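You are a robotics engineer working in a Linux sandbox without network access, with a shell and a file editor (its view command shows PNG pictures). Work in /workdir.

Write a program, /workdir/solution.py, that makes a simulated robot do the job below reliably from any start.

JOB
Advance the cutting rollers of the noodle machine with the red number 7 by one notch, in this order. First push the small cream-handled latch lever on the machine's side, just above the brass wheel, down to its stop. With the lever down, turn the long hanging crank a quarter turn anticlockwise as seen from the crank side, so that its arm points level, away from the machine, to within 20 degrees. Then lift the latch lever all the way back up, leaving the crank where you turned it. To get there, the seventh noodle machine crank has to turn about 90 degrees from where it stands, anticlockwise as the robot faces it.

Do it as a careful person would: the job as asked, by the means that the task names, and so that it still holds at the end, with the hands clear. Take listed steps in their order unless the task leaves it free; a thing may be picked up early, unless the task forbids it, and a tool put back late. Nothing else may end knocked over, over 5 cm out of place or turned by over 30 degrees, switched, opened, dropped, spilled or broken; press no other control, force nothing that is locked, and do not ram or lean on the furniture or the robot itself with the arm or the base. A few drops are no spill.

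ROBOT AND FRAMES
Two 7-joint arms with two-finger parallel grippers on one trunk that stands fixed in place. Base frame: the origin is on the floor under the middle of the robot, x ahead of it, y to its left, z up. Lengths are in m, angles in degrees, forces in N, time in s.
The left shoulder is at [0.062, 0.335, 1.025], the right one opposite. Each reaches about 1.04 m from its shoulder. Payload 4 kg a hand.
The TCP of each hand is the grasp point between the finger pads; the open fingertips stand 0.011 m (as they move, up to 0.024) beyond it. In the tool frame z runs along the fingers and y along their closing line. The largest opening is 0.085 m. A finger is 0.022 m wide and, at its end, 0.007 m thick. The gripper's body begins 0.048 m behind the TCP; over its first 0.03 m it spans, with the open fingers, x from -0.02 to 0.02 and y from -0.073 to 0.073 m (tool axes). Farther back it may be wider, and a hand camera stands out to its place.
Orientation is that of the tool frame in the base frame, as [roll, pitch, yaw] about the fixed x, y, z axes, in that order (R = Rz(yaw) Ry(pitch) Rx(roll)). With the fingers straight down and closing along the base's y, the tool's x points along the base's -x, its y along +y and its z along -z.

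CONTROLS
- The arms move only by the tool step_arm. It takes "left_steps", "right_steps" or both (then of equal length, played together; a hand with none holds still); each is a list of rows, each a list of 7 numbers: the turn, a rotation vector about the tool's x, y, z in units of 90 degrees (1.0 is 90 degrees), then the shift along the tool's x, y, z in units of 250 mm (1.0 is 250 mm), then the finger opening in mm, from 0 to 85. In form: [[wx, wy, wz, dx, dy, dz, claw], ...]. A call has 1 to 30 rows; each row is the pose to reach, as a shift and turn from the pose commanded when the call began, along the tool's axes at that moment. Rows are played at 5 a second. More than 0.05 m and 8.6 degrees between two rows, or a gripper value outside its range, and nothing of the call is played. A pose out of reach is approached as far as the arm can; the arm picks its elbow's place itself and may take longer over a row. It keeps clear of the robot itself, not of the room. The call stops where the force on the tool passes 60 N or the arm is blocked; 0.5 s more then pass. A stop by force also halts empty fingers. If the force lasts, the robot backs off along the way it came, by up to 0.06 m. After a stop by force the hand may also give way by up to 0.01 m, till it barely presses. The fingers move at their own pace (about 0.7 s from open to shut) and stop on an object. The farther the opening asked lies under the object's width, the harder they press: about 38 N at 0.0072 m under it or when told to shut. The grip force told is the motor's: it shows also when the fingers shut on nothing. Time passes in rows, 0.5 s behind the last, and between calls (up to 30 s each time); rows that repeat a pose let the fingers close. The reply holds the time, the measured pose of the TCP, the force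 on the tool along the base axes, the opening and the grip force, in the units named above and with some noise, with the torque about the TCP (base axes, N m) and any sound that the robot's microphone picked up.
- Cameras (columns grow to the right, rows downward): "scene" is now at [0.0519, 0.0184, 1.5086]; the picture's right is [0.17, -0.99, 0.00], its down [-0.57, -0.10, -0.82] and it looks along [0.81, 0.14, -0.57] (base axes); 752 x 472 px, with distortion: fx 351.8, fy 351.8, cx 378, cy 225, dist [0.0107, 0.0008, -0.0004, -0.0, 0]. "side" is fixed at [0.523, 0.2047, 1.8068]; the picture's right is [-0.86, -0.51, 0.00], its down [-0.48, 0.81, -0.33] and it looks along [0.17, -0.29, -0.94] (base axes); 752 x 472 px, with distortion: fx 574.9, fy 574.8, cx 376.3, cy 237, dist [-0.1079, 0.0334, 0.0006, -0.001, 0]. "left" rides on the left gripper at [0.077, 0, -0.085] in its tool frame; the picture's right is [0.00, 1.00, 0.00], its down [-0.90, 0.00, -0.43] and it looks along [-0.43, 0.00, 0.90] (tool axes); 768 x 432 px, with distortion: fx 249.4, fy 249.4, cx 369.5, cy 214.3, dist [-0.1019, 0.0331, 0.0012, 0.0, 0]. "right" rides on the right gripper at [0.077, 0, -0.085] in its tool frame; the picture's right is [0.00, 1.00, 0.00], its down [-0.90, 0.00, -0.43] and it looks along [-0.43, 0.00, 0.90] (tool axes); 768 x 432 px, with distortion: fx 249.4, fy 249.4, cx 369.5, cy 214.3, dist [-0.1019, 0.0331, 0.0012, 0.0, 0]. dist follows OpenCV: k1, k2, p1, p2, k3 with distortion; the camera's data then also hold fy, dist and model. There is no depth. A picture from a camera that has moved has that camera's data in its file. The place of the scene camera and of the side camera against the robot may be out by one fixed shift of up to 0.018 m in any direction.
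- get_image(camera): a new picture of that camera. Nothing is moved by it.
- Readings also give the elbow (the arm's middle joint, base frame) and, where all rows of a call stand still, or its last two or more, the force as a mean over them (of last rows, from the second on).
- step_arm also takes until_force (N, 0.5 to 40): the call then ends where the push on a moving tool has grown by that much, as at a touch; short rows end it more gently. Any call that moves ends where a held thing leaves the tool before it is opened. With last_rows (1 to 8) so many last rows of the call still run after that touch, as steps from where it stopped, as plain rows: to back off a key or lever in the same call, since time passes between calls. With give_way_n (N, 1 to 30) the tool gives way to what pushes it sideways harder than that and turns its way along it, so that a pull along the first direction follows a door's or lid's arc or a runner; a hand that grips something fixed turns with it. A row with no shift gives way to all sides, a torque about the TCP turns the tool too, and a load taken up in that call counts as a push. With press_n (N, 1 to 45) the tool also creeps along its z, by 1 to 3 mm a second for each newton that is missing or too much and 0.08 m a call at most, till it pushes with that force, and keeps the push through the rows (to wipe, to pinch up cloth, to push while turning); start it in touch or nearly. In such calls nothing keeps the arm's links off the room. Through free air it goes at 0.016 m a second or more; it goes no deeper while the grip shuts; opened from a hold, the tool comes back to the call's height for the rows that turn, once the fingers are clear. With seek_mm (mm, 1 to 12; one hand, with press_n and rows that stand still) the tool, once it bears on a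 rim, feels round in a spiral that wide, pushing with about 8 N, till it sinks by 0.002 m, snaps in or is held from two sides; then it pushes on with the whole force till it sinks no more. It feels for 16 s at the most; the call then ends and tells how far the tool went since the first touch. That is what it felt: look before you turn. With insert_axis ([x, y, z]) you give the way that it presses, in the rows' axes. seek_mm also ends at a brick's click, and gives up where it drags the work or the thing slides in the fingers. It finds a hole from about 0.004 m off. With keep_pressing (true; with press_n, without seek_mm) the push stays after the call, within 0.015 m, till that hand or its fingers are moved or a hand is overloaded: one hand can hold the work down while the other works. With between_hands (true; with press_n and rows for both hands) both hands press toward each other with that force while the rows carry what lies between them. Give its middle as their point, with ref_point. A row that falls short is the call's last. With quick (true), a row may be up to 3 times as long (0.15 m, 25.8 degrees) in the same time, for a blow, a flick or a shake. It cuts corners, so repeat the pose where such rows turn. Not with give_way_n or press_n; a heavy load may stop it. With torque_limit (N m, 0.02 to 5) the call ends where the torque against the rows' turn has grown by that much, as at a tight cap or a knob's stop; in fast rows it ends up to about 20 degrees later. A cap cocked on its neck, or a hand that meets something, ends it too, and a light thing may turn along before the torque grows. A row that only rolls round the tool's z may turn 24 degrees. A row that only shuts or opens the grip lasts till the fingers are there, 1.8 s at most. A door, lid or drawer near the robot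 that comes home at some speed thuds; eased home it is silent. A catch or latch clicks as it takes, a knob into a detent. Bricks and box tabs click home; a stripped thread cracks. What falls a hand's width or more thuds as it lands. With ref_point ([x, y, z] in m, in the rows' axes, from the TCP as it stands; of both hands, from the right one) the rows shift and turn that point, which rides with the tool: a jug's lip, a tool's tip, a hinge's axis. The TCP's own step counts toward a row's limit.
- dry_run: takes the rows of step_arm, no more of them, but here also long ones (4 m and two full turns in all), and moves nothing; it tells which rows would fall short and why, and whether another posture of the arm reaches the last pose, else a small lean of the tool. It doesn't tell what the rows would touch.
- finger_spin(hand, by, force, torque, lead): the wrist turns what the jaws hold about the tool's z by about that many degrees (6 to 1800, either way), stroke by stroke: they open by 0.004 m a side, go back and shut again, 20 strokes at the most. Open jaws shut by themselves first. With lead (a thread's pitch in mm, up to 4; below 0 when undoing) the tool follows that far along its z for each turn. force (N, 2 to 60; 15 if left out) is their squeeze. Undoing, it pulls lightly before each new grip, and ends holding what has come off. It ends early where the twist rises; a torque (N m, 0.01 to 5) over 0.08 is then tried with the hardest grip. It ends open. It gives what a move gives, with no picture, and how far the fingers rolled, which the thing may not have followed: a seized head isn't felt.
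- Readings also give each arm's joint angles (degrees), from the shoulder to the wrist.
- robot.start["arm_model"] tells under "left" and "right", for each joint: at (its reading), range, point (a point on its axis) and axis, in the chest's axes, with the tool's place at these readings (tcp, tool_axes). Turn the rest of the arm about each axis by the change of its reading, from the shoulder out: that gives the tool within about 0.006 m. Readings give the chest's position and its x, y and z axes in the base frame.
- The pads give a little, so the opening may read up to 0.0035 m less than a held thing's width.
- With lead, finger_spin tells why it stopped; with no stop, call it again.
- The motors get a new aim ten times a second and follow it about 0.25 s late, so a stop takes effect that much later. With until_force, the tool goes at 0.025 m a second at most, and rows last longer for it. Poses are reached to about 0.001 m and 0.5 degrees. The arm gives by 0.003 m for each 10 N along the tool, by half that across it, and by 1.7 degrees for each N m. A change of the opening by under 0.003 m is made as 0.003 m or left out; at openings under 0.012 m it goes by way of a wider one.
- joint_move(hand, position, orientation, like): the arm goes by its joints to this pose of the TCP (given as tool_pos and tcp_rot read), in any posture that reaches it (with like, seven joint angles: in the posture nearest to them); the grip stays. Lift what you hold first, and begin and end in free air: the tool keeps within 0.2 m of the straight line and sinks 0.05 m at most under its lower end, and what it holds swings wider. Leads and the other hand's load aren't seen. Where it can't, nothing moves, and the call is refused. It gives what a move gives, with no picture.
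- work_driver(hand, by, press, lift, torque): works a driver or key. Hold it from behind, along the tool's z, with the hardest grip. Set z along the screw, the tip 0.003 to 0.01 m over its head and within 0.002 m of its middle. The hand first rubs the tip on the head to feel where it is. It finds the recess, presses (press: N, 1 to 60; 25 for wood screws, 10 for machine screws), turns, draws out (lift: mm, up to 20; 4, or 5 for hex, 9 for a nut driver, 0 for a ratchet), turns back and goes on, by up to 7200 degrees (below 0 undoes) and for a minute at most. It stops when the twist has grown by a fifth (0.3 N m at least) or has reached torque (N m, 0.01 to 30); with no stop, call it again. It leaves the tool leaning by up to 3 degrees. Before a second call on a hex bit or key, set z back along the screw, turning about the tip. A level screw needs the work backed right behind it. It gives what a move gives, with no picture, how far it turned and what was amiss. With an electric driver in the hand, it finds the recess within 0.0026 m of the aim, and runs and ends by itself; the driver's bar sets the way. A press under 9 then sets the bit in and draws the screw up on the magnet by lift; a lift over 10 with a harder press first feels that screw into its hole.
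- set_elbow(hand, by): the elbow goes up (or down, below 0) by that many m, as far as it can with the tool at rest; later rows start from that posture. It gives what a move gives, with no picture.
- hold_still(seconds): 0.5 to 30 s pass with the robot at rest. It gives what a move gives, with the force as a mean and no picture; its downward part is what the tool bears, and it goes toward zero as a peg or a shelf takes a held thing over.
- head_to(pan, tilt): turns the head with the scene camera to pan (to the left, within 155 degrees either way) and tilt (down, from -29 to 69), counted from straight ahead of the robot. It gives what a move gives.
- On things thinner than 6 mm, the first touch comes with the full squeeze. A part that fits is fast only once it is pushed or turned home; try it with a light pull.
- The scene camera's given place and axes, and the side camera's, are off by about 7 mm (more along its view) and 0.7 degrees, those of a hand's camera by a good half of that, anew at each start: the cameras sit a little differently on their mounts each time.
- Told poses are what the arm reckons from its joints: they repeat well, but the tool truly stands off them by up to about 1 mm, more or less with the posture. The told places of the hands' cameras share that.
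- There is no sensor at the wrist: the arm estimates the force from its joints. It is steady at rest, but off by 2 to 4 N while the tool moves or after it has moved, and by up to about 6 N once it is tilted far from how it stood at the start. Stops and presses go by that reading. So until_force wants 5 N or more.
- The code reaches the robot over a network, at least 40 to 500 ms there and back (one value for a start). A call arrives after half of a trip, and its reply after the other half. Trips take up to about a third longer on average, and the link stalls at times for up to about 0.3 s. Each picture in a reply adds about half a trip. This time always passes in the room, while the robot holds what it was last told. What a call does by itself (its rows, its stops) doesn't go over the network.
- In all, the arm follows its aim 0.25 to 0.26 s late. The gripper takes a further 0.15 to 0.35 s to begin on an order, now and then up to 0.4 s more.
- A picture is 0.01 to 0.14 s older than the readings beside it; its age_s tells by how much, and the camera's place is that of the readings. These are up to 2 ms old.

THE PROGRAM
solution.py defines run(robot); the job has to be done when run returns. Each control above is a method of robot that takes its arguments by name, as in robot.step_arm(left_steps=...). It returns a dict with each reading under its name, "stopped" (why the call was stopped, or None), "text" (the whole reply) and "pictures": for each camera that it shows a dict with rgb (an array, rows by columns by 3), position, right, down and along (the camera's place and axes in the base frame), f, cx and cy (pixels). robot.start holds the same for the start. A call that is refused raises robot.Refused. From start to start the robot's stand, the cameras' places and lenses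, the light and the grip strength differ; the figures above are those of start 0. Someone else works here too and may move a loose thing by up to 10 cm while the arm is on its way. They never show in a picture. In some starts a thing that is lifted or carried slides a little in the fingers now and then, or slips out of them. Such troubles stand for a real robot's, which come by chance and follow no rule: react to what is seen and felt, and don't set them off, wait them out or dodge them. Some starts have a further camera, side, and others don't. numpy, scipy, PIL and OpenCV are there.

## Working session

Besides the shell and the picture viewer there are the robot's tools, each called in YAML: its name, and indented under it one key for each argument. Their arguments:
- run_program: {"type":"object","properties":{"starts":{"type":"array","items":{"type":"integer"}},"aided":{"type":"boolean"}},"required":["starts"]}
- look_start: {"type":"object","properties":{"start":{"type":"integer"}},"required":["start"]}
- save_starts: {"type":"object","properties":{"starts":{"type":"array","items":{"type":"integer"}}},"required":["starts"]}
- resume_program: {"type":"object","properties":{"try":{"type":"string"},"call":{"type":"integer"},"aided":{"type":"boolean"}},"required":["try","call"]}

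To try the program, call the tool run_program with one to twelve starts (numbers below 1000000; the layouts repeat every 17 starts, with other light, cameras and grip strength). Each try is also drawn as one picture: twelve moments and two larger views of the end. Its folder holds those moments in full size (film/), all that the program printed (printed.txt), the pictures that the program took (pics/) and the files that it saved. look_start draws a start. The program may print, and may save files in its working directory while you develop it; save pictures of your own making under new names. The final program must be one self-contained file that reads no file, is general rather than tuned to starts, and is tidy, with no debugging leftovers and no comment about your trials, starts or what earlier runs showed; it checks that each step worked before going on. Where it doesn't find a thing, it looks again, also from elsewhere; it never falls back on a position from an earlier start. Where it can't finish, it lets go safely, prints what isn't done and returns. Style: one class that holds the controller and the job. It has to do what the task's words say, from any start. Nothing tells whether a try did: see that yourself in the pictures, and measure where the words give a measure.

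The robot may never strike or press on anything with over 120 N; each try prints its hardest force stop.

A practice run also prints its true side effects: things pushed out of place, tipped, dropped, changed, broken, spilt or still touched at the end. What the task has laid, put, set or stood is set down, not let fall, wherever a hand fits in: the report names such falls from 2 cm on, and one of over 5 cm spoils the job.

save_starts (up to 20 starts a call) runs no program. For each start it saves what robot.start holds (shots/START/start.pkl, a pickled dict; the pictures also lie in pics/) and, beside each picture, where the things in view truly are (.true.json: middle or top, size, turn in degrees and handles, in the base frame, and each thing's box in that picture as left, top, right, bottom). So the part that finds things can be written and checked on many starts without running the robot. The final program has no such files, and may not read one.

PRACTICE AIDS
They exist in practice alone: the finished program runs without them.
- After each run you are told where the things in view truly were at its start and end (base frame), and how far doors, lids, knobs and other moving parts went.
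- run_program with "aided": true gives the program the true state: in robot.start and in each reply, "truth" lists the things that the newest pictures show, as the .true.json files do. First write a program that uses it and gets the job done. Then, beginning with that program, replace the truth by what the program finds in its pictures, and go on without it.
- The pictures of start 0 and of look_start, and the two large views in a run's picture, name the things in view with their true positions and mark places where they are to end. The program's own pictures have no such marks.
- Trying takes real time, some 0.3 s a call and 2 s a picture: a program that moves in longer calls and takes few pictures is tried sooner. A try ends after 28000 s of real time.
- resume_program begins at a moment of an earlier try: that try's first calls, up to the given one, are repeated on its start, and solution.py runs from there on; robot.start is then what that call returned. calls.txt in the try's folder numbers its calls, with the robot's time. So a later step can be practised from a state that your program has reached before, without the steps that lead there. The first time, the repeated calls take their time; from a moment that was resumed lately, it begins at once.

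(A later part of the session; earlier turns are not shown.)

View /workdir/runs/005_start0/film.png

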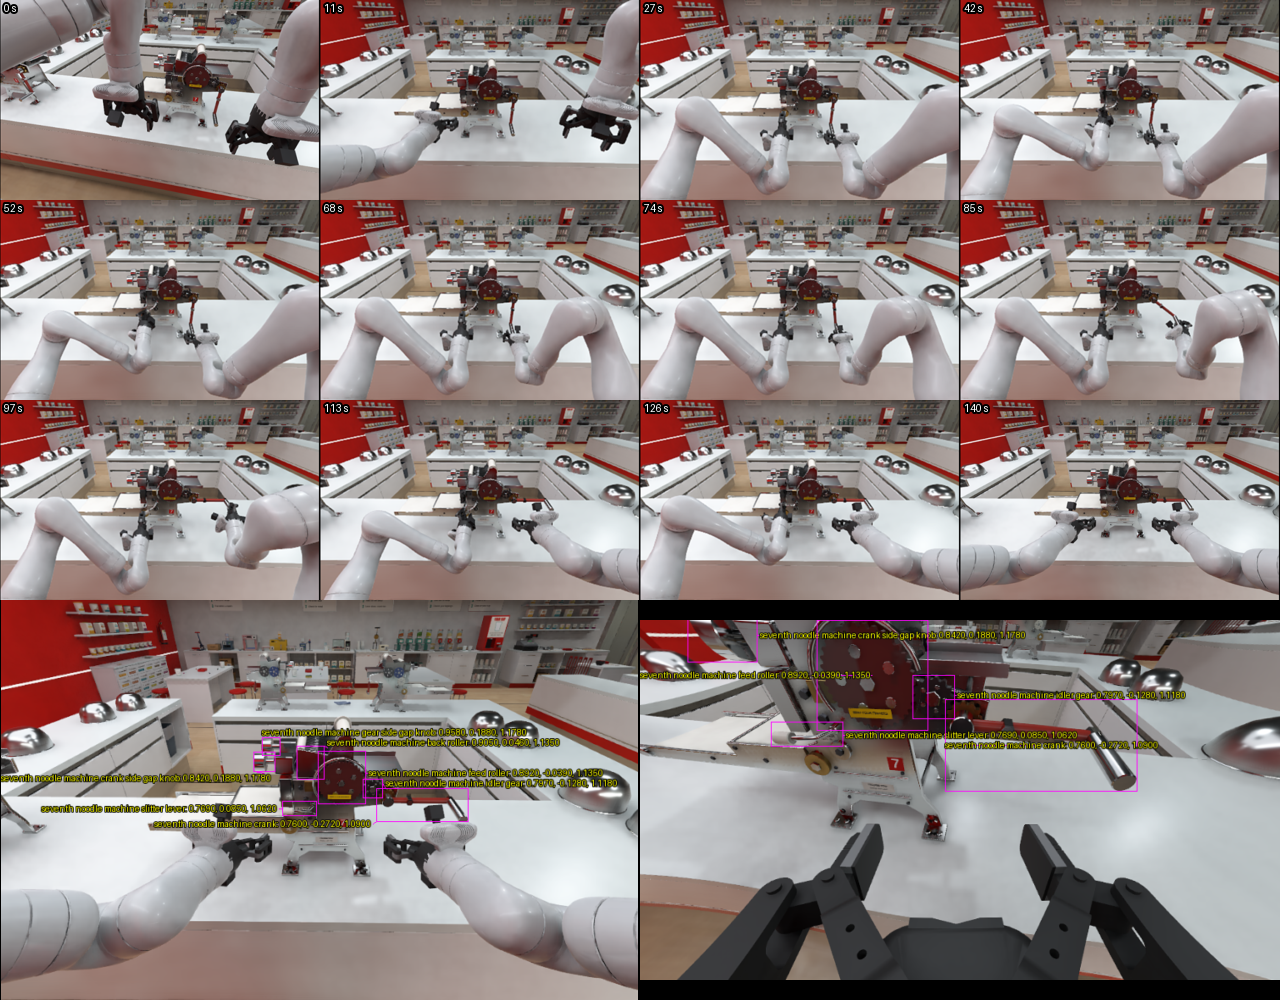

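run_program:
  starts: [101,102,103,104,105,106,107,108,109,110,111,112]
  aided: false

```text
start 101: the program ran to its end; ended at 135 s after 87 calls; force stops 0; side effects: none; picture: runs/006_start101/film.png
truly, at the start (base frame, m): seventh noodle machine slitter lever middle [0.819, 0.085, 1.062], turned to 0.0 degrees (shut 0.0, open 40.0); seventh noodle machine crank middle [0.81, -0.17, 0.988], turned to 0.0 degrees (shut 0.0, open 360.0)
truly, at the end (base frame, m): seventh noodle machine slitter lever middle [0.819, 0.085, 1.062], turned to 0.0 degrees (shut 0.0, open 40.0); seventh noodle machine crank middle [0.81, -0.272, 1.09], turned to 89.8 degrees (shut 0.0, open 360.0); seventh noodle machine idler gear middle [0.847, -0.128, 1.118], turned to 77.3 degrees (shut 0.0, open 360.0); seventh noodle machine crank side gap knob middle [0.892, 0.188, 1.178], turned to 0.0 degrees (shut 0.0, open 180.0); seventh noodle machine feed roller middle [0.942, -0.039, 1.135], turned to -29.9 degrees (shut 0.0, open 360.0); seventh noodle machine slitting roller middle [0.959, 0.076, 1.064], turned to -37.7 degrees (shut 0.0, open 360.0); seventh noodle machine back roller middle [0.955, 0.046, 1.135], turned to 29.9 degrees (shut 0.0, open 360.0); seventh noodle machine gear side gap knob middle [1.008, 0.188, 1.178], turned to 0.0 degrees (shut 0.0, open 180.0)
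truly, parts that move: seventh noodle machine slitter lever turns from 0 (shut) to 40 (open) degrees: 0 at the start, 0 to 40 on the way, 0 at the end; seventh noodle machine crank turns from 0 (shut) to 360 (open) degrees: 0 at the start, 0 to 89.8 on the way, 89.8 at the end; seventh noodle machine crank side gap knob turns from 0 (shut) to 180 (open) degrees: 0 at the start, 0 to 0 on the way, 0 at the end; seventh noodle machine slitting roller turns from 0 (shut) to 360 (open) degrees: -0 at the start, -37.7 to -0 on the way, -37.7 at the end; seventh noodle machine back roller turns from 0 (shut) to 360 (open) degrees: 0 at the start, 0 to 29.9 on the way, 29.9 at the end; seventh noodle machine gear side gap knob turns from 0 (shut) to 180 (open) degrees: 0 at the start, 0 to 0 on the way, 0 at the end; seventh noodle machine idler gear turns from 0 (shut) to 360 (open) degrees: 0 at the start, 0 to 77.3 on the way, 77.3 at the end; seventh noodle machine feed roller turns from 0 (shut) to 360 (open) degrees: -0 at the start, -29.9 to -0 on the way, -29.9 at the end
The latch lever stands at 39.5 degrees (goal 40).
The crank stands at 90.0 degrees (goal 90).
The latch lever stands at -0.5 degrees (goal 0).
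Done: the crank stands level and the latch lever is up again.

start 102: the program ran to its end; ended at 134 s after 89 calls; force stops 0; side effects: none; picture: runs/006_start102/film.png
truly, at the start (base frame, m): seventh noodle machine slitter lever middle [0.769, 0.085, 1.062], turned to 0.0 degrees (shut 0.0, open 40.0); seventh noodle machine crank middle [0.76, -0.17, 0.988], turned to 0.0 degrees (shut 0.0, open 360.0)
truly, at the end (base frame, m): seventh noodle machine slitter lever middle [0.769, 0.085, 1.062], turned to 0.0 degrees (shut 0.0, open 40.0); seventh noodle machine crank middle [0.76, -0.272, 1.089], turned to 89.5 degrees (shut 0.0, open 360.0); seventh noodle machine idler gear middle [0.797, -0.128, 1.118], turned to 77.0 degrees (shut 0.0, open 360.0); seventh noodle machine crank side gap knob middle [0.842, 0.188, 1.178], turned to 0.0 degrees (shut 0.0, open 180.0); seventh noodle machine feed roller middle [0.892, -0.039, 1.135], turned to -29.8 degrees (shut 0.0, open 360.0); seventh noodle machine slitting roller middle [0.909, 0.076, 1.064], turned to -37.6 degrees (shut 0.0, open 360.0); seventh noodle machine back roller middle [0.905, 0.046, 1.135], turned to 29.8 degrees (shut 0.0, open 360.0); seventh noodle machine gear side gap knob middle [0.958, 0.188, 1.178], turned to 0.0 degrees (shut 0.0, open 180.0)
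truly, parts that move: seventh noodle machine slitter lever turns from 0 (shut) to 40 (open) degrees: 0 at the start, 0 to 40 on the way, 0 at the end; seventh noodle machine crank turns from 0 (shut) to 360 (open) degrees: 0 at the start, -0.1 to 89.5 on the way, 89.5 at the end; seventh noodle machine crank side gap knob turns from 0 (shut) to 180 (open) degrees: 0 at the start, 0 to 0 on the way, 0 at the end; seventh noodle machine slitting roller turns from 0 (shut) to 360 (open) degrees: -0 at the start, -37.6 to -0 on the way, -37.6 at the end; seventh noodle machine back roller turns from 0 (shut) to 360 (open) degrees: 0 at the start, 0 to 29.8 on the way, 29.8 at the end; seventh noodle machine gear side gap knob turns from 0 (shut) to 180 (open) degrees: 0 at the start, 0 to 0 on the way, 0 at the end; seventh noodle machine feed roller turns from 0 (shut) to 360 (open) degrees: -0 at the start, -29.8 to -0 on the way, -29.8 at the end; seventh noodle machine idler gear turns from 0 (shut) to 360 (open) degrees: 0 at the start, 0 to 77 on the way, 77 at the end
The latch lever stands at 40.0 degrees (goal 40).
The crank stands at 90.0 degrees (goal 90).
The latch lever stands at -0.5 degrees (goal 0).
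Done: the crank stands level and the latch lever is up again.

start 103: the program ran to its end; ended at 168 s after 90 calls; force stops 0; side effects: none; picture: runs/006_start103/film.png
truly, at the start (base frame, m): seventh noodle machine slitter lever middle [0.869, 0.085, 1.062], turned to 0.0 degrees (shut 0.0, open 40.0); seventh noodle machine crank middle [0.86, -0.17, 0.988], turned to 0.0 degrees (shut 0.0, open 360.0)
truly, at the end (base frame, m): seventh noodle machine slitter lever middle [0.869, 0.085, 1.062], turned to 0.0 degrees (shut 0.0, open 40.0); seventh noodle machine crank middle [0.86, -0.272, 1.09], turned to 89.7 degrees (shut 0.0, open 360.0); seventh noodle machine idler gear middle [0.897, -0.128, 1.118], turned to 77.2 degrees (shut 0.0, open 360.0); seventh noodle machine crank side gap knob middle [0.942, 0.188, 1.178], turned to 0.0 degrees (shut 0.0, open 180.0); seventh noodle machine feed roller middle [0.992, -0.039, 1.135], turned to -29.9 degrees (shut 0.0, open 360.0); seventh noodle machine slitting roller middle [1.009, 0.076, 1.064], turned to -37.7 degrees (shut 0.0, open 360.0); seventh noodle machine back roller middle [1.005, 0.046, 1.135], turned to 29.9 degrees (shut 0.0, open 360.0); seventh noodle machine gear side gap knob middle [1.058, 0.188, 1.178], turned to 0.0 degrees (shut 0.0, open 180.0)
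truly, parts that move: seventh noodle machine slitter lever turns from 0 (shut) to 40 (open) degrees: 0 at the start, 0 to 40 on the way, 0 at the end; seventh noodle machine crank turns from 0 (shut) to 360 (open) degrees: 0 at the start, 0 to 89.7 on the way, 89.7 at the end; seventh noodle machine crank side gap knob turns from 0 (shut) to 180 (open) degrees: 0 at the start, 0 to 0 on the way, 0 at the end; seventh noodle machine slitting roller turns from 0 (shut) to 360 (open) degrees: -0 at the start, -37.7 to -0 on the way, -37.7 at the end; seventh noodle machine back roller turns from 0 (shut) to 360 (open) degrees: 0 at the start, 0 to 29.9 on the way, 29.9 at the end; seventh noodle machine idler gear turns from 0 (shut) to 360 (open) degrees: 0 at the start, 0 to 77.2 on the way, 77.2 at the end; seventh noodle machine feed roller turns from 0 (shut) to 360 (open) degrees: -0 at the start, -29.9 to -0 on the way, -29.9 at the end; seventh noodle machine gear side gap knob turns from 0 (shut) to 180 (open) degrees: 0 at the start, 0 to 0 on the way, 0 at the end
The latch lever stands at 40.0 degrees (goal 40).
The crank stands at 90.0 degrees (goal 90).
The latch lever stands at 0.0 degrees (goal 0).
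Done: the crank stands level and the latch lever is up again.

start 104: the program ran to its end; ended at 163 s after 86 calls; force stops 0; side effects: none; picture: runs/006_start104/film.png
truly, at the start (base frame, m): seventh noodle machine slitter lever middle [0.819, 0.085, 1.062], turned to 0.0 degrees (shut 0.0, open 40.0); seventh noodle machine crank middle [0.81, -0.17, 0.988], turned to 0.0 degrees (shut 0.0, open 360.0)
truly, at the end (base frame, m): seventh noodle machine slitter lever middle [0.819, 0.085, 1.062], turned to 0.0 degrees (shut 0.0, open 40.0); seventh noodle machine crank middle [0.81, -0.272, 1.091], turned to 90.5 degrees (shut 0.0, open 360.0); seventh noodle machine idler gear middle [0.847, -0.128, 1.118], turned to 77.8 degrees (shut 0.0, open 360.0); seventh noodle machine crank side gap knob middle [0.892, 0.188, 1.178], turned to 0.0 degrees (shut 0.0, open 180.0); seventh noodle machine feed roller middle [0.942, -0.039, 1.135], turned to -30.2 degrees (shut 0.0, open 360.0); seventh noodle machine slitting roller middle [0.959, 0.076, 1.064], turned to -38.0 degrees (shut 0.0, open 360.0); seventh noodle machine back roller middle [0.955, 0.046, 1.135], turned to 30.2 degrees (shut 0.0, open 360.0); seventh noodle machine gear side gap knob middle [1.008, 0.188, 1.178], turned to 0.0 degrees (shut 0.0, open 180.0)
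truly, parts that move: seventh noodle machine slitter lever turns from 0 (shut) to 40 (open) degrees: 0 at the start, 0 to 40 on the way, 0 at the end; seventh noodle machine crank turns from 0 (shut) to 360 (open) degrees: 0 at the start, -1 to 90.5 on the way, 90.5 at the end; seventh noodle machine crank side gap knob turns from 0 (shut) to 180 (open) degrees: 0 at the start, 0 to 0 on the way, 0 at the end; seventh noodle machine slitting roller turns from 0 (shut) to 360 (open) degrees: -0 at the start, -38 to 0.4 on the way, -38 at the end; seventh noodle machine back roller turns from 0 (shut) to 360 (open) degrees: 0 at the start, -0.3 to 30.2 on the way, 30.2 at the end; seventh noodle machine gear side gap knob turns from 0 (shut) to 180 (open) degrees: 0 at the start, 0 to 0 on the way, 0 at the end; seventh noodle machine idler gear turns from 0 (shut) to 360 (open) degrees: 0 at the start, -0.9 to 77.8 on the way, 77.8 at the end; seventh noodle machine feed roller turns from 0 (shut) to 360 (open) degrees: -0 at the start, -30.2 to 0.3 on the way, -30.2 at the end
The latch lever stands at 40.0 degrees (goal 40).
The crank stands at 91.0 degrees (goal 90).
The latch lever stands at 0.0 degrees (goal 0).
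Done: the crank stands level and the latch lever is up again.

start 105: the program ran to its end; ended at 170 s after 87 calls; force stops 0; side effects: none; picture: runs/006_start105/film.png
truly, at the start (base frame, m): seventh noodle machine slitter lever middle [0.769, 0.085, 1.062], turned to 0.0 degrees (shut 0.0, open 40.0); seventh noodle machine crank middle [0.76, -0.17, 0.988], turned to 0.0 degrees (shut 0.0, open 360.0)
truly, at the end (base frame, m): seventh noodle machine slitter lever middle [0.769, 0.085, 1.062], turned to 0.0 degrees (shut 0.0, open 40.0); seventh noodle machine crank middle [0.76, -0.272, 1.09], turned to 90.3 degrees (shut 0.0, open 360.0); seventh noodle machine idler gear middle [0.797, -0.128, 1.118], turned to 77.6 degrees (shut 0.0, open 360.0); seventh noodle machine crank side gap knob middle [0.842, 0.188, 1.178], turned to 0.0 degrees (shut 0.0, open 180.0); seventh noodle machine feed roller middle [0.892, -0.039, 1.135], turned to -30.1 degrees (shut 0.0, open 360.0); seventh noodle machine slitting roller middle [0.909, 0.076, 1.064], turned to -37.9 degrees (shut 0.0, open 360.0); seventh noodle machine back roller middle [0.905, 0.046, 1.135], turned to 30.1 degrees (shut 0.0, open 360.0); seventh noodle machine gear side gap knob middle [0.958, 0.188, 1.178], turned to 0.0 degrees (shut 0.0, open 180.0)
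truly, parts that move: seventh noodle machine slitter lever turns from 0 (shut) to 40 (open) degrees: 0 at the start, 0 to 40 on the way, 0 at the end; seventh noodle machine crank turns from 0 (shut) to 360 (open) degrees: 0 at the start, -0.1 to 90.3 on the way, 90.3 at the end; seventh noodle machine crank side gap knob turns from 0 (shut) to 180 (open) degrees: 0 at the start, 0 to 0 on the way, 0 at the end; seventh noodle machine slitting roller turns from 0 (shut) to 360 (open) degrees: -0 at the start, -37.9 to -0 on the way, -37.9 at the end; seventh noodle machine back roller turns from 0 (shut) to 360 (open) degrees: 0 at the start, 0 to 30.1 on the way, 30.1 at the end; seventh noodle machine gear side gap knob turns from 0 (shut) to 180 (open) degrees: 0 at the start, 0 to 0 on the way, 0 at the end; seventh noodle machine feed roller turns from 0 (shut) to 360 (open) degrees: -0 at the start, -30.1 to -0 on the way, -30.1 at the end; seventh noodle machine idler gear turns from 0 (shut) to 360 (open) degrees: 0 at the start, 0 to 77.6 on the way, 77.6 at the end
The latch lever stands at 40.0 degrees (goal 40).
The crank stands at 90.5 degrees (goal 90).
The latch lever stands at 0.0 degrees (goal 0).
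Done: the crank stands level and the latch lever is up again.

start 106: the program ran to its end; ended at 135 s after 89 calls; force stops 0; side effects: none; picture: runs/006_start106/film.png
truly, at the start (base frame, m): seventh noodle machine slitter lever middle [0.869, 0.085, 1.062], turned to 0.0 degrees (shut 0.0, open 40.0); seventh noodle machine crank middle [0.86, -0.17, 0.988], turned to 0.0 degrees (shut 0.0, open 360.0)
truly, at the end (base frame, m): seventh noodle machine slitter lever middle [0.869, 0.085, 1.062], turned to 0.0 degrees (shut 0.0, open 40.0); seventh noodle machine crank middle [0.86, -0.272, 1.09], turned to 90.3 degrees (shut 0.0, open 360.0); seventh noodle machine idler gear middle [0.897, -0.128, 1.118], turned to 77.6 degrees (shut 0.0, open 360.0); seventh noodle machine crank side gap knob middle [0.942, 0.188, 1.178], turned to 0.0 degrees (shut 0.0, open 180.0); seventh noodle machine feed roller middle [0.992, -0.039, 1.135], turned to -30.1 degrees (shut 0.0, open 360.0); seventh noodle machine slitting roller middle [1.009, 0.076, 1.064], turned to -37.9 degrees (shut 0.0, open 360.0); seventh noodle machine back roller middle [1.005, 0.046, 1.135], turned to 30.1 degrees (shut 0.0, open 360.0); seventh noodle machine gear side gap knob middle [1.058, 0.188, 1.178], turned to 0.0 degrees (shut 0.0, open 180.0)
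truly, parts that move: seventh noodle machine slitter lever turns from 0 (shut) to 40 (open) degrees: 0 at the start, 0 to 40 on the way, 0 at the end; seventh noodle machine crank turns from 0 (shut) to 360 (open) degrees: 0 at the start, 0 to 90.3 on the way, 90.3 at the end; seventh noodle machine crank side gap knob turns from 0 (shut) to 180 (open) degrees: 0 at the start, 0 to 0 on the way, 0 at the end; seventh noodle machine slitting roller turns from 0 (shut) to 360 (open) degrees: -0 at the start, -37.9 to -0 on the way, -37.9 at the end; seventh noodle machine back roller turns from 0 (shut) to 360 (open) degrees: 0 at the start, 0 to 30.1 on the way, 30.1 at the end; seventh noodle machine idler gear turns from 0 (shut) to 360 (open) degrees: 0 at the start, 0 to 77.6 on the way, 77.6 at the end; seventh noodle machine feed roller turns from 0 (shut) to 360 (open) degrees: -0 at the start, -30.1 to -0 on the way, -30.1 at the end; seventh noodle machine gear side gap knob turns from 0 (shut) to 180 (open) degrees: 0 at the start, 0 to 0 on the way, 0 at the end
The latch lever stands at 39.5 degrees (goal 40).
The crank stands at 91.0 degrees (goal 90).
The latch lever stands at 0.0 degrees (goal 0).
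Done: the crank stands level and the latch lever is up again.

start 107: the program ran to its end; ended at 134 s after 88 calls; force stops 0; side effects: none; picture: runs/006_start107/film.png
truly, at the start (base frame, m): seventh noodle machine slitter lever middle [0.819, 0.085, 1.062], turned to 0.0 degrees (shut 0.0, open 40.0); seventh noodle machine crank middle [0.81, -0.17, 0.988], turned to 0.0 degrees (shut 0.0, open 360.0)
truly, at the end (base frame, m): seventh noodle machine slitter lever middle [0.819, 0.085, 1.062], turned to 0.0 degrees (shut 0.0, open 40.0); seventh noodle machine crank middle [0.81, -0.272, 1.09], turned to 89.7 degrees (shut 0.0, open 360.0); seventh noodle machine idler gear middle [0.847, -0.128, 1.118], turned to 77.2 degrees (shut 0.0, open 360.0); seventh noodle machine crank side gap knob middle [0.892, 0.188, 1.178], turned to 0.0 degrees (shut 0.0, open 180.0); seventh noodle machine feed roller middle [0.942, -0.039, 1.135], turned to -29.9 degrees (shut 0.0, open 360.0); seventh noodle machine slitting roller middle [0.959, 0.076, 1.064], turned to -37.7 degrees (shut 0.0, open 360.0); seventh noodle machine back roller middle [0.955, 0.046, 1.135], turned to 29.9 degrees (shut 0.0, open 360.0); seventh noodle machine gear side gap knob middle [1.008, 0.188, 1.178], turned to 0.0 degrees (shut 0.0, open 180.0)
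truly, parts that move: seventh noodle machine slitter lever turns from 0 (shut) to 40 (open) degrees: 0 at the start, 0 to 40 on the way, 0 at the end; seventh noodle machine crank turns from 0 (shut) to 360 (open) degrees: 0 at the start, 0 to 89.8 on the way, 89.7 at the end; seventh noodle machine crank side gap knob turns from 0 (shut) to 180 (open) degrees: 0 at the start, 0 to 0 on the way, 0 at the end; seventh noodle machine slitting roller turns from 0 (shut) to 360 (open) degrees: -0 at the start, -37.7 to -0 on the way, -37.7 at the end; seventh noodle machine back roller turns from 0 (shut) to 360 (open) degrees: 0 at the start, 0 to 29.9 on the way, 29.9 at the end; seventh noodle machine gear side gap knob turns from 0 (shut) to 180 (open) degrees: 0 at the start, 0 to 0 on the way, 0 at the end; seventh noodle machine feed roller turns from 0 (shut) to 360 (open) degrees: -0 at the start, -29.9 to -0 on the way, -29.9 at the end; seventh noodle machine idler gear turns from 0 (shut) to 360 (open) degrees: 0 at the start, 0 to 77.2 on the way, 77.2 at the end
The latch lever stands at 39.5 degrees (goal 40).
The crank stands at 90.0 degrees (goal 90).
The latch lever stands at 0.0 degrees (goal 0).
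Done: the crank stands level and the latch lever is up again.

start 108: the program ran to its end; ended at 141 s after 89 calls; force stops 0; side effects: none; picture: runs/006_start108/film.png
truly, at the start (base frame, m): seventh noodle machine slitter lever middle [0.869, 0.085, 1.062], turned to 0.0 degrees (shut 0.0, open 40.0); seventh noodle machine crank middle [0.86, -0.17, 0.988], turned to 0.0 degrees (shut 0.0, open 360.0)
truly, at the end (base frame, m): seventh noodle machine slitter lever middle [0.869, 0.085, 1.062], turned to 0.0 degrees (shut 0.0, open 40.0); seventh noodle machine crank middle [0.86, -0.272, 1.09], turned to 90.1 degrees (shut 0.0, open 360.0); seventh noodle machine idler gear middle [0.897, -0.127, 1.118], turned to 77.5 degrees (shut 0.0, open 360.0); seventh noodle machine crank side gap knob middle [0.942, 0.188, 1.178], turned to 0.0 degrees (shut 0.0, open 180.0); seventh noodle machine feed roller middle [0.992, -0.039, 1.135], turned to -30.0 degrees (shut 0.0, open 360.0); seventh noodle machine slitting roller middle [1.009, 0.076, 1.064], turned to -37.8 degrees (shut 0.0, open 360.0); seventh noodle machine back roller middle [1.005, 0.046, 1.135], turned to 30.0 degrees (shut 0.0, open 360.0); seventh noodle machine gear side gap knob middle [1.058, 0.188, 1.178], turned to 0.0 degrees (shut 0.0, open 180.0)
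truly, parts that move: seventh noodle machine slitter lever turns from 0 (shut) to 40 (open) degrees: 0 at the start, 0 to 40 on the way, 0 at the end; seventh noodle machine crank turns from 0 (shut) to 360 (open) degrees: 0 at the start, 0 to 90.1 on the way, 90.1 at the end; seventh noodle machine crank side gap knob turns from 0 (shut) to 180 (open) degrees: 0 at the start, 0 to 0 on the way, 0 at the end; seventh noodle machine slitting roller turns from 0 (shut) to 360 (open) degrees: -0 at the start, -37.9 to -0 on the way, -37.8 at the end; seventh noodle machine back roller turns from 0 (shut) to 360 (open) degrees: 0 at the start, 0 to 30 on the way, 30 at the end; seventh noodle machine gear side gap knob turns from 0 (shut) to 180 (open) degrees: 0 at the start, 0 to 0 on the way, 0 at the end; seventh noodle machine feed roller turns from 0 (shut) to 360 (open) degrees: -0 at the start, -30 to -0 on the way, -30 at the end; seventh noodle machine idler gear turns from 0 (shut) to 360 (open) degrees: 0 at the start, 0 to 77.5 on the way, 77.5 at the end
The latch lever stands at 39.5 degrees (goal 40).
The crank stands at 90.5 degrees (goal 90).
The latch lever stands at 0.0 degrees (goal 0).
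Done: the crank stands level and the latch lever is up again.

start 109: the program ran to its end; ended at 150 s after 88 calls; force stops 0; side effects: none; picture: runs/006_start109/film.png
truly, at the start (base frame, m): seventh noodle machine slitter lever middle [0.819, 0.085, 1.062], turned to 0.0 degrees (shut 0.0, open 40.0); seventh noodle machine crank middle [0.81, -0.17, 0.988], turned to 0.0 degrees (shut 0.0, open 360.0)
truly, at the end (base frame, m): seventh noodle machine slitter lever middle [0.819, 0.085, 1.062], turned to 0.0 degrees (shut 0.0, open 40.0); seventh noodle machine crank middle [0.81, -0.272, 1.091], turned to 90.3 degrees (shut 0.0, open 360.0); seventh noodle machine idler gear middle [0.847, -0.128, 1.118], turned to 77.7 degrees (shut 0.0, open 360.0); seventh noodle machine crank side gap knob middle [0.892, 0.188, 1.178], turned to 0.0 degrees (shut 0.0, open 180.0); seventh noodle machine feed roller middle [0.942, -0.039, 1.135], turned to -30.1 degrees (shut 0.0, open 360.0); seventh noodle machine slitting roller middle [0.959, 0.076, 1.064], turned to -37.9 degrees (shut 0.0, open 360.0); seventh noodle machine back roller middle [0.955, 0.046, 1.135], turned to 30.1 degrees (shut 0.0, open 360.0); seventh noodle machine gear side gap knob middle [1.008, 0.188, 1.178], turned to 0.0 degrees (shut 0.0, open 180.0)
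truly, parts that move: seventh noodle machine slitter lever turns from 0 (shut) to 40 (open) degrees: 0 at the start, 0 to 40 on the way, 0 at the end; seventh noodle machine crank turns from 0 (shut) to 360 (open) degrees: 0 at the start, 0 to 90.3 on the way, 90.3 at the end; seventh noodle machine crank side gap knob turns from 0 (shut) to 180 (open) degrees: 0 at the start, 0 to 0 on the way, 0 at the end; seventh noodle machine slitting roller turns from 0 (shut) to 360 (open) degrees: -0 at the start, -37.9 to -0 on the way, -37.9 at the end; seventh noodle machine back roller turns from 0 (shut) to 360 (open) degrees: 0 at the start, 0 to 30.1 on the way, 30.1 at the end; seventh noodle machine idler gear turns from 0 (shut) to 360 (open) degrees: 0 at the start, 0 to 77.7 on the way, 77.7 at the end; seventh noodle machine feed roller turns from 0 (shut) to 360 (open) degrees: -0 at the start, -30.1 to -0 on the way, -30.1 at the end; seventh noodle machine gear side gap knob turns from 0 (shut) to 180 (open) degrees: 0 at the start, 0 to 0 on the way, 0 at the end
The latch lever stands at 40.0 degrees (goal 40).
The crank stands at 90.5 degrees (goal 90).
The latch lever stands at -0.5 degrees (goal 0).
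Done: the crank stands level and the latch lever is up again.

start 110: the program ran to its end; ended at 135 s after 89 calls; force stops 0; side effects: none; picture: runs/006_start110/film.png
truly, at the start (base frame, m): seventh noodle machine slitter lever middle [0.869, 0.085, 1.062], turned to 0.0 degrees (shut 0.0, open 40.0); seventh noodle machine crank middle [0.86, -0.17, 0.988], turned to 0.0 degrees (shut 0.0, open 360.0)
truly, at the end (base frame, m): seventh noodle machine slitter lever middle [0.869, 0.085, 1.062], turned to 0.0 degrees (shut 0.0, open 40.0); seventh noodle machine crank middle [0.86, -0.272, 1.089], turned to 89.4 degrees (shut 0.0, open 360.0); seventh noodle machine idler gear middle [0.897, -0.128, 1.118], turned to 76.9 degrees (shut 0.0, open 360.0); seventh noodle machine crank side gap knob middle [0.942, 0.188, 1.178], turned to 0.0 degrees (shut 0.0, open 180.0); seventh noodle machine feed roller middle [0.992, -0.039, 1.135], turned to -29.8 degrees (shut 0.0, open 360.0); seventh noodle machine slitting roller middle [1.009, 0.076, 1.064], turned to -37.6 degrees (shut 0.0, open 360.0); seventh noodle machine back roller middle [1.005, 0.046, 1.135], turned to 29.8 degrees (shut 0.0, open 360.0); seventh noodle machine gear side gap knob middle [1.058, 0.188, 1.178], turned to 0.0 degrees (shut 0.0, open 180.0)
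truly, parts that move: seventh noodle machine slitter lever turns from 0 (shut) to 40 (open) degrees: 0 at the start, 0 to 40 on the way, 0 at the end; seventh noodle machine crank turns from 0 (shut) to 360 (open) degrees: 0 at the start, 0 to 89.4 on the way, 89.4 at the end; seventh noodle machine crank side gap knob turns from 0 (shut) to 180 (open) degrees: 0 at the start, 0 to 0 on the way, 0 at the end; seventh noodle machine slitting roller turns from 0 (shut) to 360 (open) degrees: -0 at the start, -37.6 to -0 on the way, -37.6 at the end; seventh noodle machine back roller turns from 0 (shut) to 360 (open) degrees: 0 at the start, 0 to 29.8 on the way, 29.8 at the end; seventh noodle machine gear side gap knob turns from 0 (shut) to 180 (open) degrees: 0 at the start, 0 to 0 on the way, 0 at the end; seventh noodle machine feed roller turns from 0 (shut) to 360 (open) degrees: -0 at the start, -29.8 to -0 on the way, -29.8 at the end; seventh noodle machine idler gear turns from 0 (shut) to 360 (open) degrees: 0 at the start, 0 to 76.9 on the way, 76.9 at the end
The latch lever stands at 40.0 degrees (goal 40).
The crank stands at 89.5 degrees (goal 90).
The latch lever stands at 0.0 degrees (goal 0).
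Done: the crank stands level and the latch lever is up again.

start 111: the program ran to its end; ended at 133 s after 88 calls; force stops 0; side effects: none; picture: runs/006_start111/film.png
truly, at the start (base frame, m): seventh noodle machine slitter lever middle [0.819, 0.085, 1.062], turned to 0.0 degrees (shut 0.0, open 40.0); seventh noodle machine crank middle [0.81, -0.17, 0.988], turned to 0.0 degrees (shut 0.0, open 360.0)
truly, at the end (base frame, m): seventh noodle machine slitter lever middle [0.819, 0.085, 1.062], turned to 0.0 degrees (shut 0.0, open 40.0); seventh noodle machine crank middle [0.81, -0.272, 1.09], turned to 89.9 degrees (shut 0.0, open 360.0); seventh noodle machine idler gear middle [0.847, -0.127, 1.118], turned to 77.3 degrees (shut 0.0, open 360.0); seventh noodle machine crank side gap knob middle [0.892, 0.188, 1.178], turned to 0.0 degrees (shut 0.0, open 180.0); seventh noodle machine feed roller middle [0.942, -0.039, 1.135], turned to -30.0 degrees (shut 0.0, open 360.0); seventh noodle machine slitting roller middle [0.959, 0.076, 1.064], turned to -37.7 degrees (shut 0.0, open 360.0); seventh noodle machine back roller middle [0.955, 0.046, 1.135], turned to 30.0 degrees (shut 0.0, open 360.0); seventh noodle machine gear side gap knob middle [1.008, 0.188, 1.178], turned to 0.0 degrees (shut 0.0, open 180.0)
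truly, parts that move: seventh noodle machine slitter lever turns from 0 (shut) to 40 (open) degrees: 0 at the start, 0 to 40 on the way, 0 at the end; seventh noodle machine crank turns from 0 (shut) to 360 (open) degrees: 0 at the start, 0 to 89.9 on the way, 89.9 at the end; seventh noodle machine crank side gap knob turns from 0 (shut) to 180 (open) degrees: 0 at the start, 0 to 0 on the way, 0 at the end; seventh noodle machine slitting roller turns from 0 (shut) to 360 (open) degrees: -0 at the start, -37.7 to -0 on the way, -37.7 at the end; seventh noodle machine back roller turns from 0 (shut) to 360 (open) degrees: 0 at the start, 0 to 30 on the way, 30 at the end; seventh noodle machine gear side gap knob turns from 0 (shut) to 180 (open) degrees: 0 at the start, 0 to 0 on the way, 0 at the end; seventh noodle machine feed roller turns from 0 (shut) to 360 (open) degrees: -0 at the start, -30 to -0 on the way, -30 at the end; seventh noodle machine idler gear turns from 0 (shut) to 360 (open) degrees: 0 at the start, 0 to 77.3 on the way, 77.3 at the end
The latch lever stands at 39.5 degrees (goal 40).
The crank stands at 90.5 degrees (goal 90).
The latch lever stands at 0.0 degrees (goal 0).
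Done: the crank stands level and the latch lever is up again.

start 112: the program ran to its end; ended at 160 s after 86 calls; force stops 0; side effects: none; picture: runs/006_start112/film.png
truly, at the start (base frame, m): seventh noodle machine slitter lever middle [0.869, 0.085, 1.062], turned to 0.0 degrees (shut 0.0, open 40.0); seventh noodle machine crank middle [0.86, -0.17, 0.988], turned to 0.0 degrees (shut 0.0, open 360.0)
truly, at the end (base frame, m): seventh noodle machine slitter lever middle [0.869, 0.085, 1.062], turned to 0.0 degrees (shut 0.0, open 40.0); seventh noodle machine crank middle [0.86, -0.272, 1.09], turned to 89.9 degrees (shut 0.0, open 360.0); seventh noodle machine idler gear middle [0.897, -0.128, 1.118], turned to 77.3 degrees (shut 0.0, open 360.0); seventh noodle machine crank side gap knob middle [0.942, 0.188, 1.178], turned to 0.0 degrees (shut 0.0, open 180.0); seventh noodle machine feed roller middle [0.992, -0.039, 1.135], turned to -30.0 degrees (shut 0.0, open 360.0); seventh noodle machine slitting roller middle [1.009, 0.076, 1.064], turned to -37.7 degrees (shut 0.0, open 360.0); seventh noodle machine back roller middle [1.005, 0.046, 1.135], turned to 30.0 degrees (shut 0.0, open 360.0); seventh noodle machine gear side gap knob middle [1.058, 0.188, 1.178], turned to 0.0 degrees (shut 0.0, open 180.0)
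truly, parts that move: seventh noodle machine slitter lever turns from 0 (shut) to 40 (open) degrees: 0 at the start, 0 to 40 on the way, 0 at the end; seventh noodle machine crank turns from 0 (shut) to 360 (open) degrees: 0 at the start, 0 to 89.9 on the way, 89.9 at the end; seventh noodle machine crank side gap knob turns from 0 (shut) to 180 (open) degrees: 0 at the start, 0 to 0 on the way, 0 at the end; seventh noodle machine slitting roller turns from 0 (shut) to 360 (open) degrees: -0 at the start, -37.7 to -0 on the way, -37.7 at the end; seventh noodle machine back roller turns from 0 (shut) to 360 (open) degrees: 0 at the start, 0 to 30 on the way, 30 at the end; seventh noodle machine gear side gap knob turns from 0 (shut) to 180 (open) degrees: 0 at the start, 0 to 0 on the way, 0 at the end; seventh noodle machine idler gear turns from 0 (shut) to 360 (open) degrees: 0 at the start, 0 to 77.3 on the way, 77.3 at the end; seventh noodle machine feed roller turns from 0 (shut) to 360 (open) degrees: -0 at the start, -30 to -0 on the way, -30 at the end
The latch lever stands at 40.0 degrees (goal 40).
The crank stands at 90.5 degrees (goal 90).
The latch lever stands at 0.5 degrees (goal 0).
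Done: the crank stands level and the latch lever is up again.
```

View /workdir/runs/006_start112/film.png

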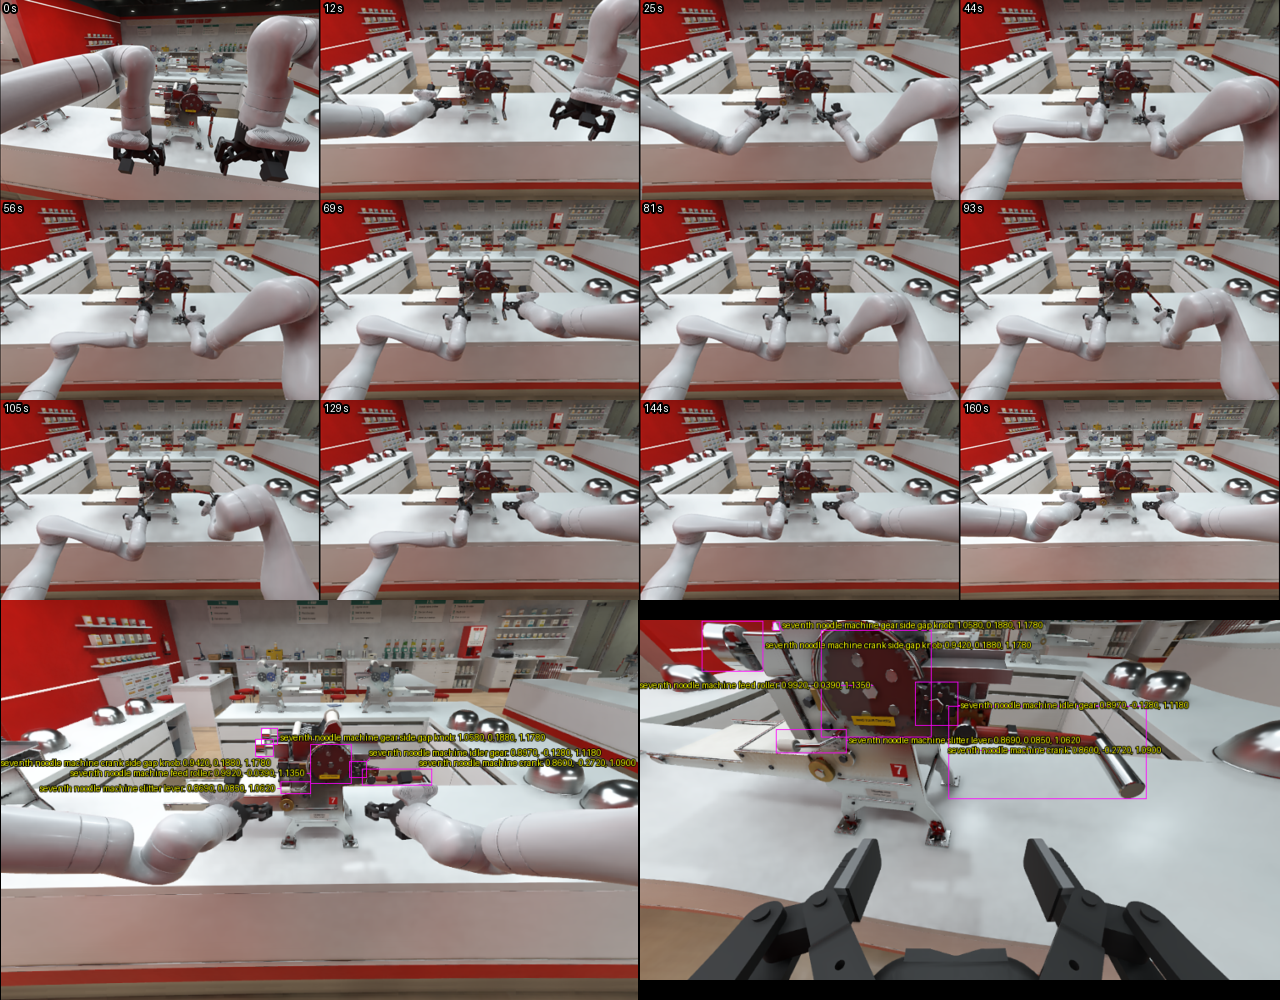

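```bash
cd /workdir && ls runs/006_start112 runs/006_start112/pics && cat runs/006_start112/calls.txt | cut -c1-200 | head -100 && cat runs/006_start112/pics/$(ls runs/006_start112/pics | grep json | head -1) && cat off.py | head -60
```

```text
runs/006_start112:
calls.txt
film
film.png
pics
printed.txt
solution.py

runs/006_start112/pics:
000_left.json
000_left.png
000_right.json
000_right.png
000_scene.json
000_scene.png
000_side.json
000_side.png
003_scene.json
003_scene.png
009_left.json
009_left.png
010_right.json
010_right.png
013_left.json
013_left.png
014_right.json
014_right.png
017_left.json
017_left.png
018_right.json
018_right.png
020_left.json
020_left.png
041_left.json
041_left.png
043_right.json
043_right.png
081_right.json
081_right.png
083_left.json
083_left.png
103_left.json
103_left.png
105_left.json
105_left.png
107_right.json
107_right.png
1 2.3 s step_arm
2 3.7 s head_to
3 4.1 s get_image
4 12.0 s joint_move
5 19.3 s joint_move
6 20.6 s step_arm
7 21.0 s get_image
8 21.6 s get_image
9 24.6 s step_arm
10 24.9 s get_image
11 25.6 s get_image
12 30.0 s step_arm
13 30.4 s get_image
14 31.0 s get_image
15 33.8 s step_arm
16 34.1 s get_image
17 36.2 s step_arm
18 40.6 s step_arm
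19 44.0 s step_arm
20 45.5 s step_arm
21 47.0 s step_arm
22 48.4 s step_arm
23 50.0 s step_arm
24 51.6 s step_arm
25 53.1 s step_arm
26 54.5 s step_arm
27 56.0 s step_arm
28 57.6 s step_arm
29 61.0 s step_arm
30 63.2 s step_arm
31 65.5 s step_arm
32 65.9 s get_image
33 68.2 s step_arm
34 68.5 s get_image
35 71.5 s step_arm
36 75.8 s step_arm
37 78.4 s step_arm
38 79.9 s step_arm
39 81.3 s step_arm
40 82.8 s step_arm
41 84.2 s step_arm
42 85.7 s step_arm
43 87.2 s step_arm
44 88.6 s step_arm
45 90.1 s step_arm
46 91.6 s step_arm
47 93.1 s step_arm
48 94.6 s step_arm
49 96.0 s step_arm
50 97.5 s step_arm
51 98.9 s step_arm
52 100.4 s step_arm
53 101.8 s step_arm
54 103.4 s step_arm
55 104.9 s step_arm
56 106.4 s step_arm
57 107.9 s step_arm
58 109.3 s step_arm
59 110.7 s step_arm
60 114.0 s step_arm
61 116.2 s step_arm
62 119.7 s step_arm
63 120.0 s get_image
64 121.7 s step_arm
65 122.1 s get_image
66 124.4 s step_arm
67 128.9 s step_arm
68 131.7 s step_arm
69 133.2 s step_arm
70 134.6 s step_arm
71 136.1 s step_arm
72 137.6 s step_arm
73 139.3 s step_arm
74 140.7 s step_arm
75 142.2 s step_arm
76 143.7 s step_arm
77 145.1 s step_arm
78 148.5 s step_arm
79 150.8 s step_arm
80 152.2 s step_arm
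81 152.6 s get_image
82 154.1 s step_arm
83 154.5 s get_image
84 156.0 s step_arm
85 156.3 s get_image
86 160.2 s step_arm
{"position": [0.2753, 0.1323, 1.2572], "right": [-0.0015, 1.0, 0.0005], "down": [0.9024, 0.0012, 0.4308], "along": [0.4308, 0.0011, -0.9024], "f": 249.4, "cx": 369.5, "cy": 214.3, "fy": 249.4, "dist": [-0.1019, 0.0331, 0.0012, 0.0, 0], "model": "radial", "age_s": 0.072}import numpy as np, pickle, glob, importlib, time, cv2
import solution as S
from scipy.optimize import least_squares
np.set_printoptions(precision=2,suppress=True,linewidth=200)
class Fake:
    start=pickle.load(open('shots/0/start.pkl','rb'))
    def get_image(s,camera): return {'pictures':{camera:s.pic}}
def job(): return S.NoodleMachineJob(Fake())
def look(j,cam,pic): j.robot.pic=pic; return j.look(cam)
def load(pat='runs/004_start*'): return {d:pickle.load(open(d+'/log.pkl','rb')) for d in sorted(glob.glob(pat))}
def true(X): return np.array([X+.007,-.05,.99,0])
def err(j,X): return (j.machine-true(X))*[1000,1000,1000,1]
```

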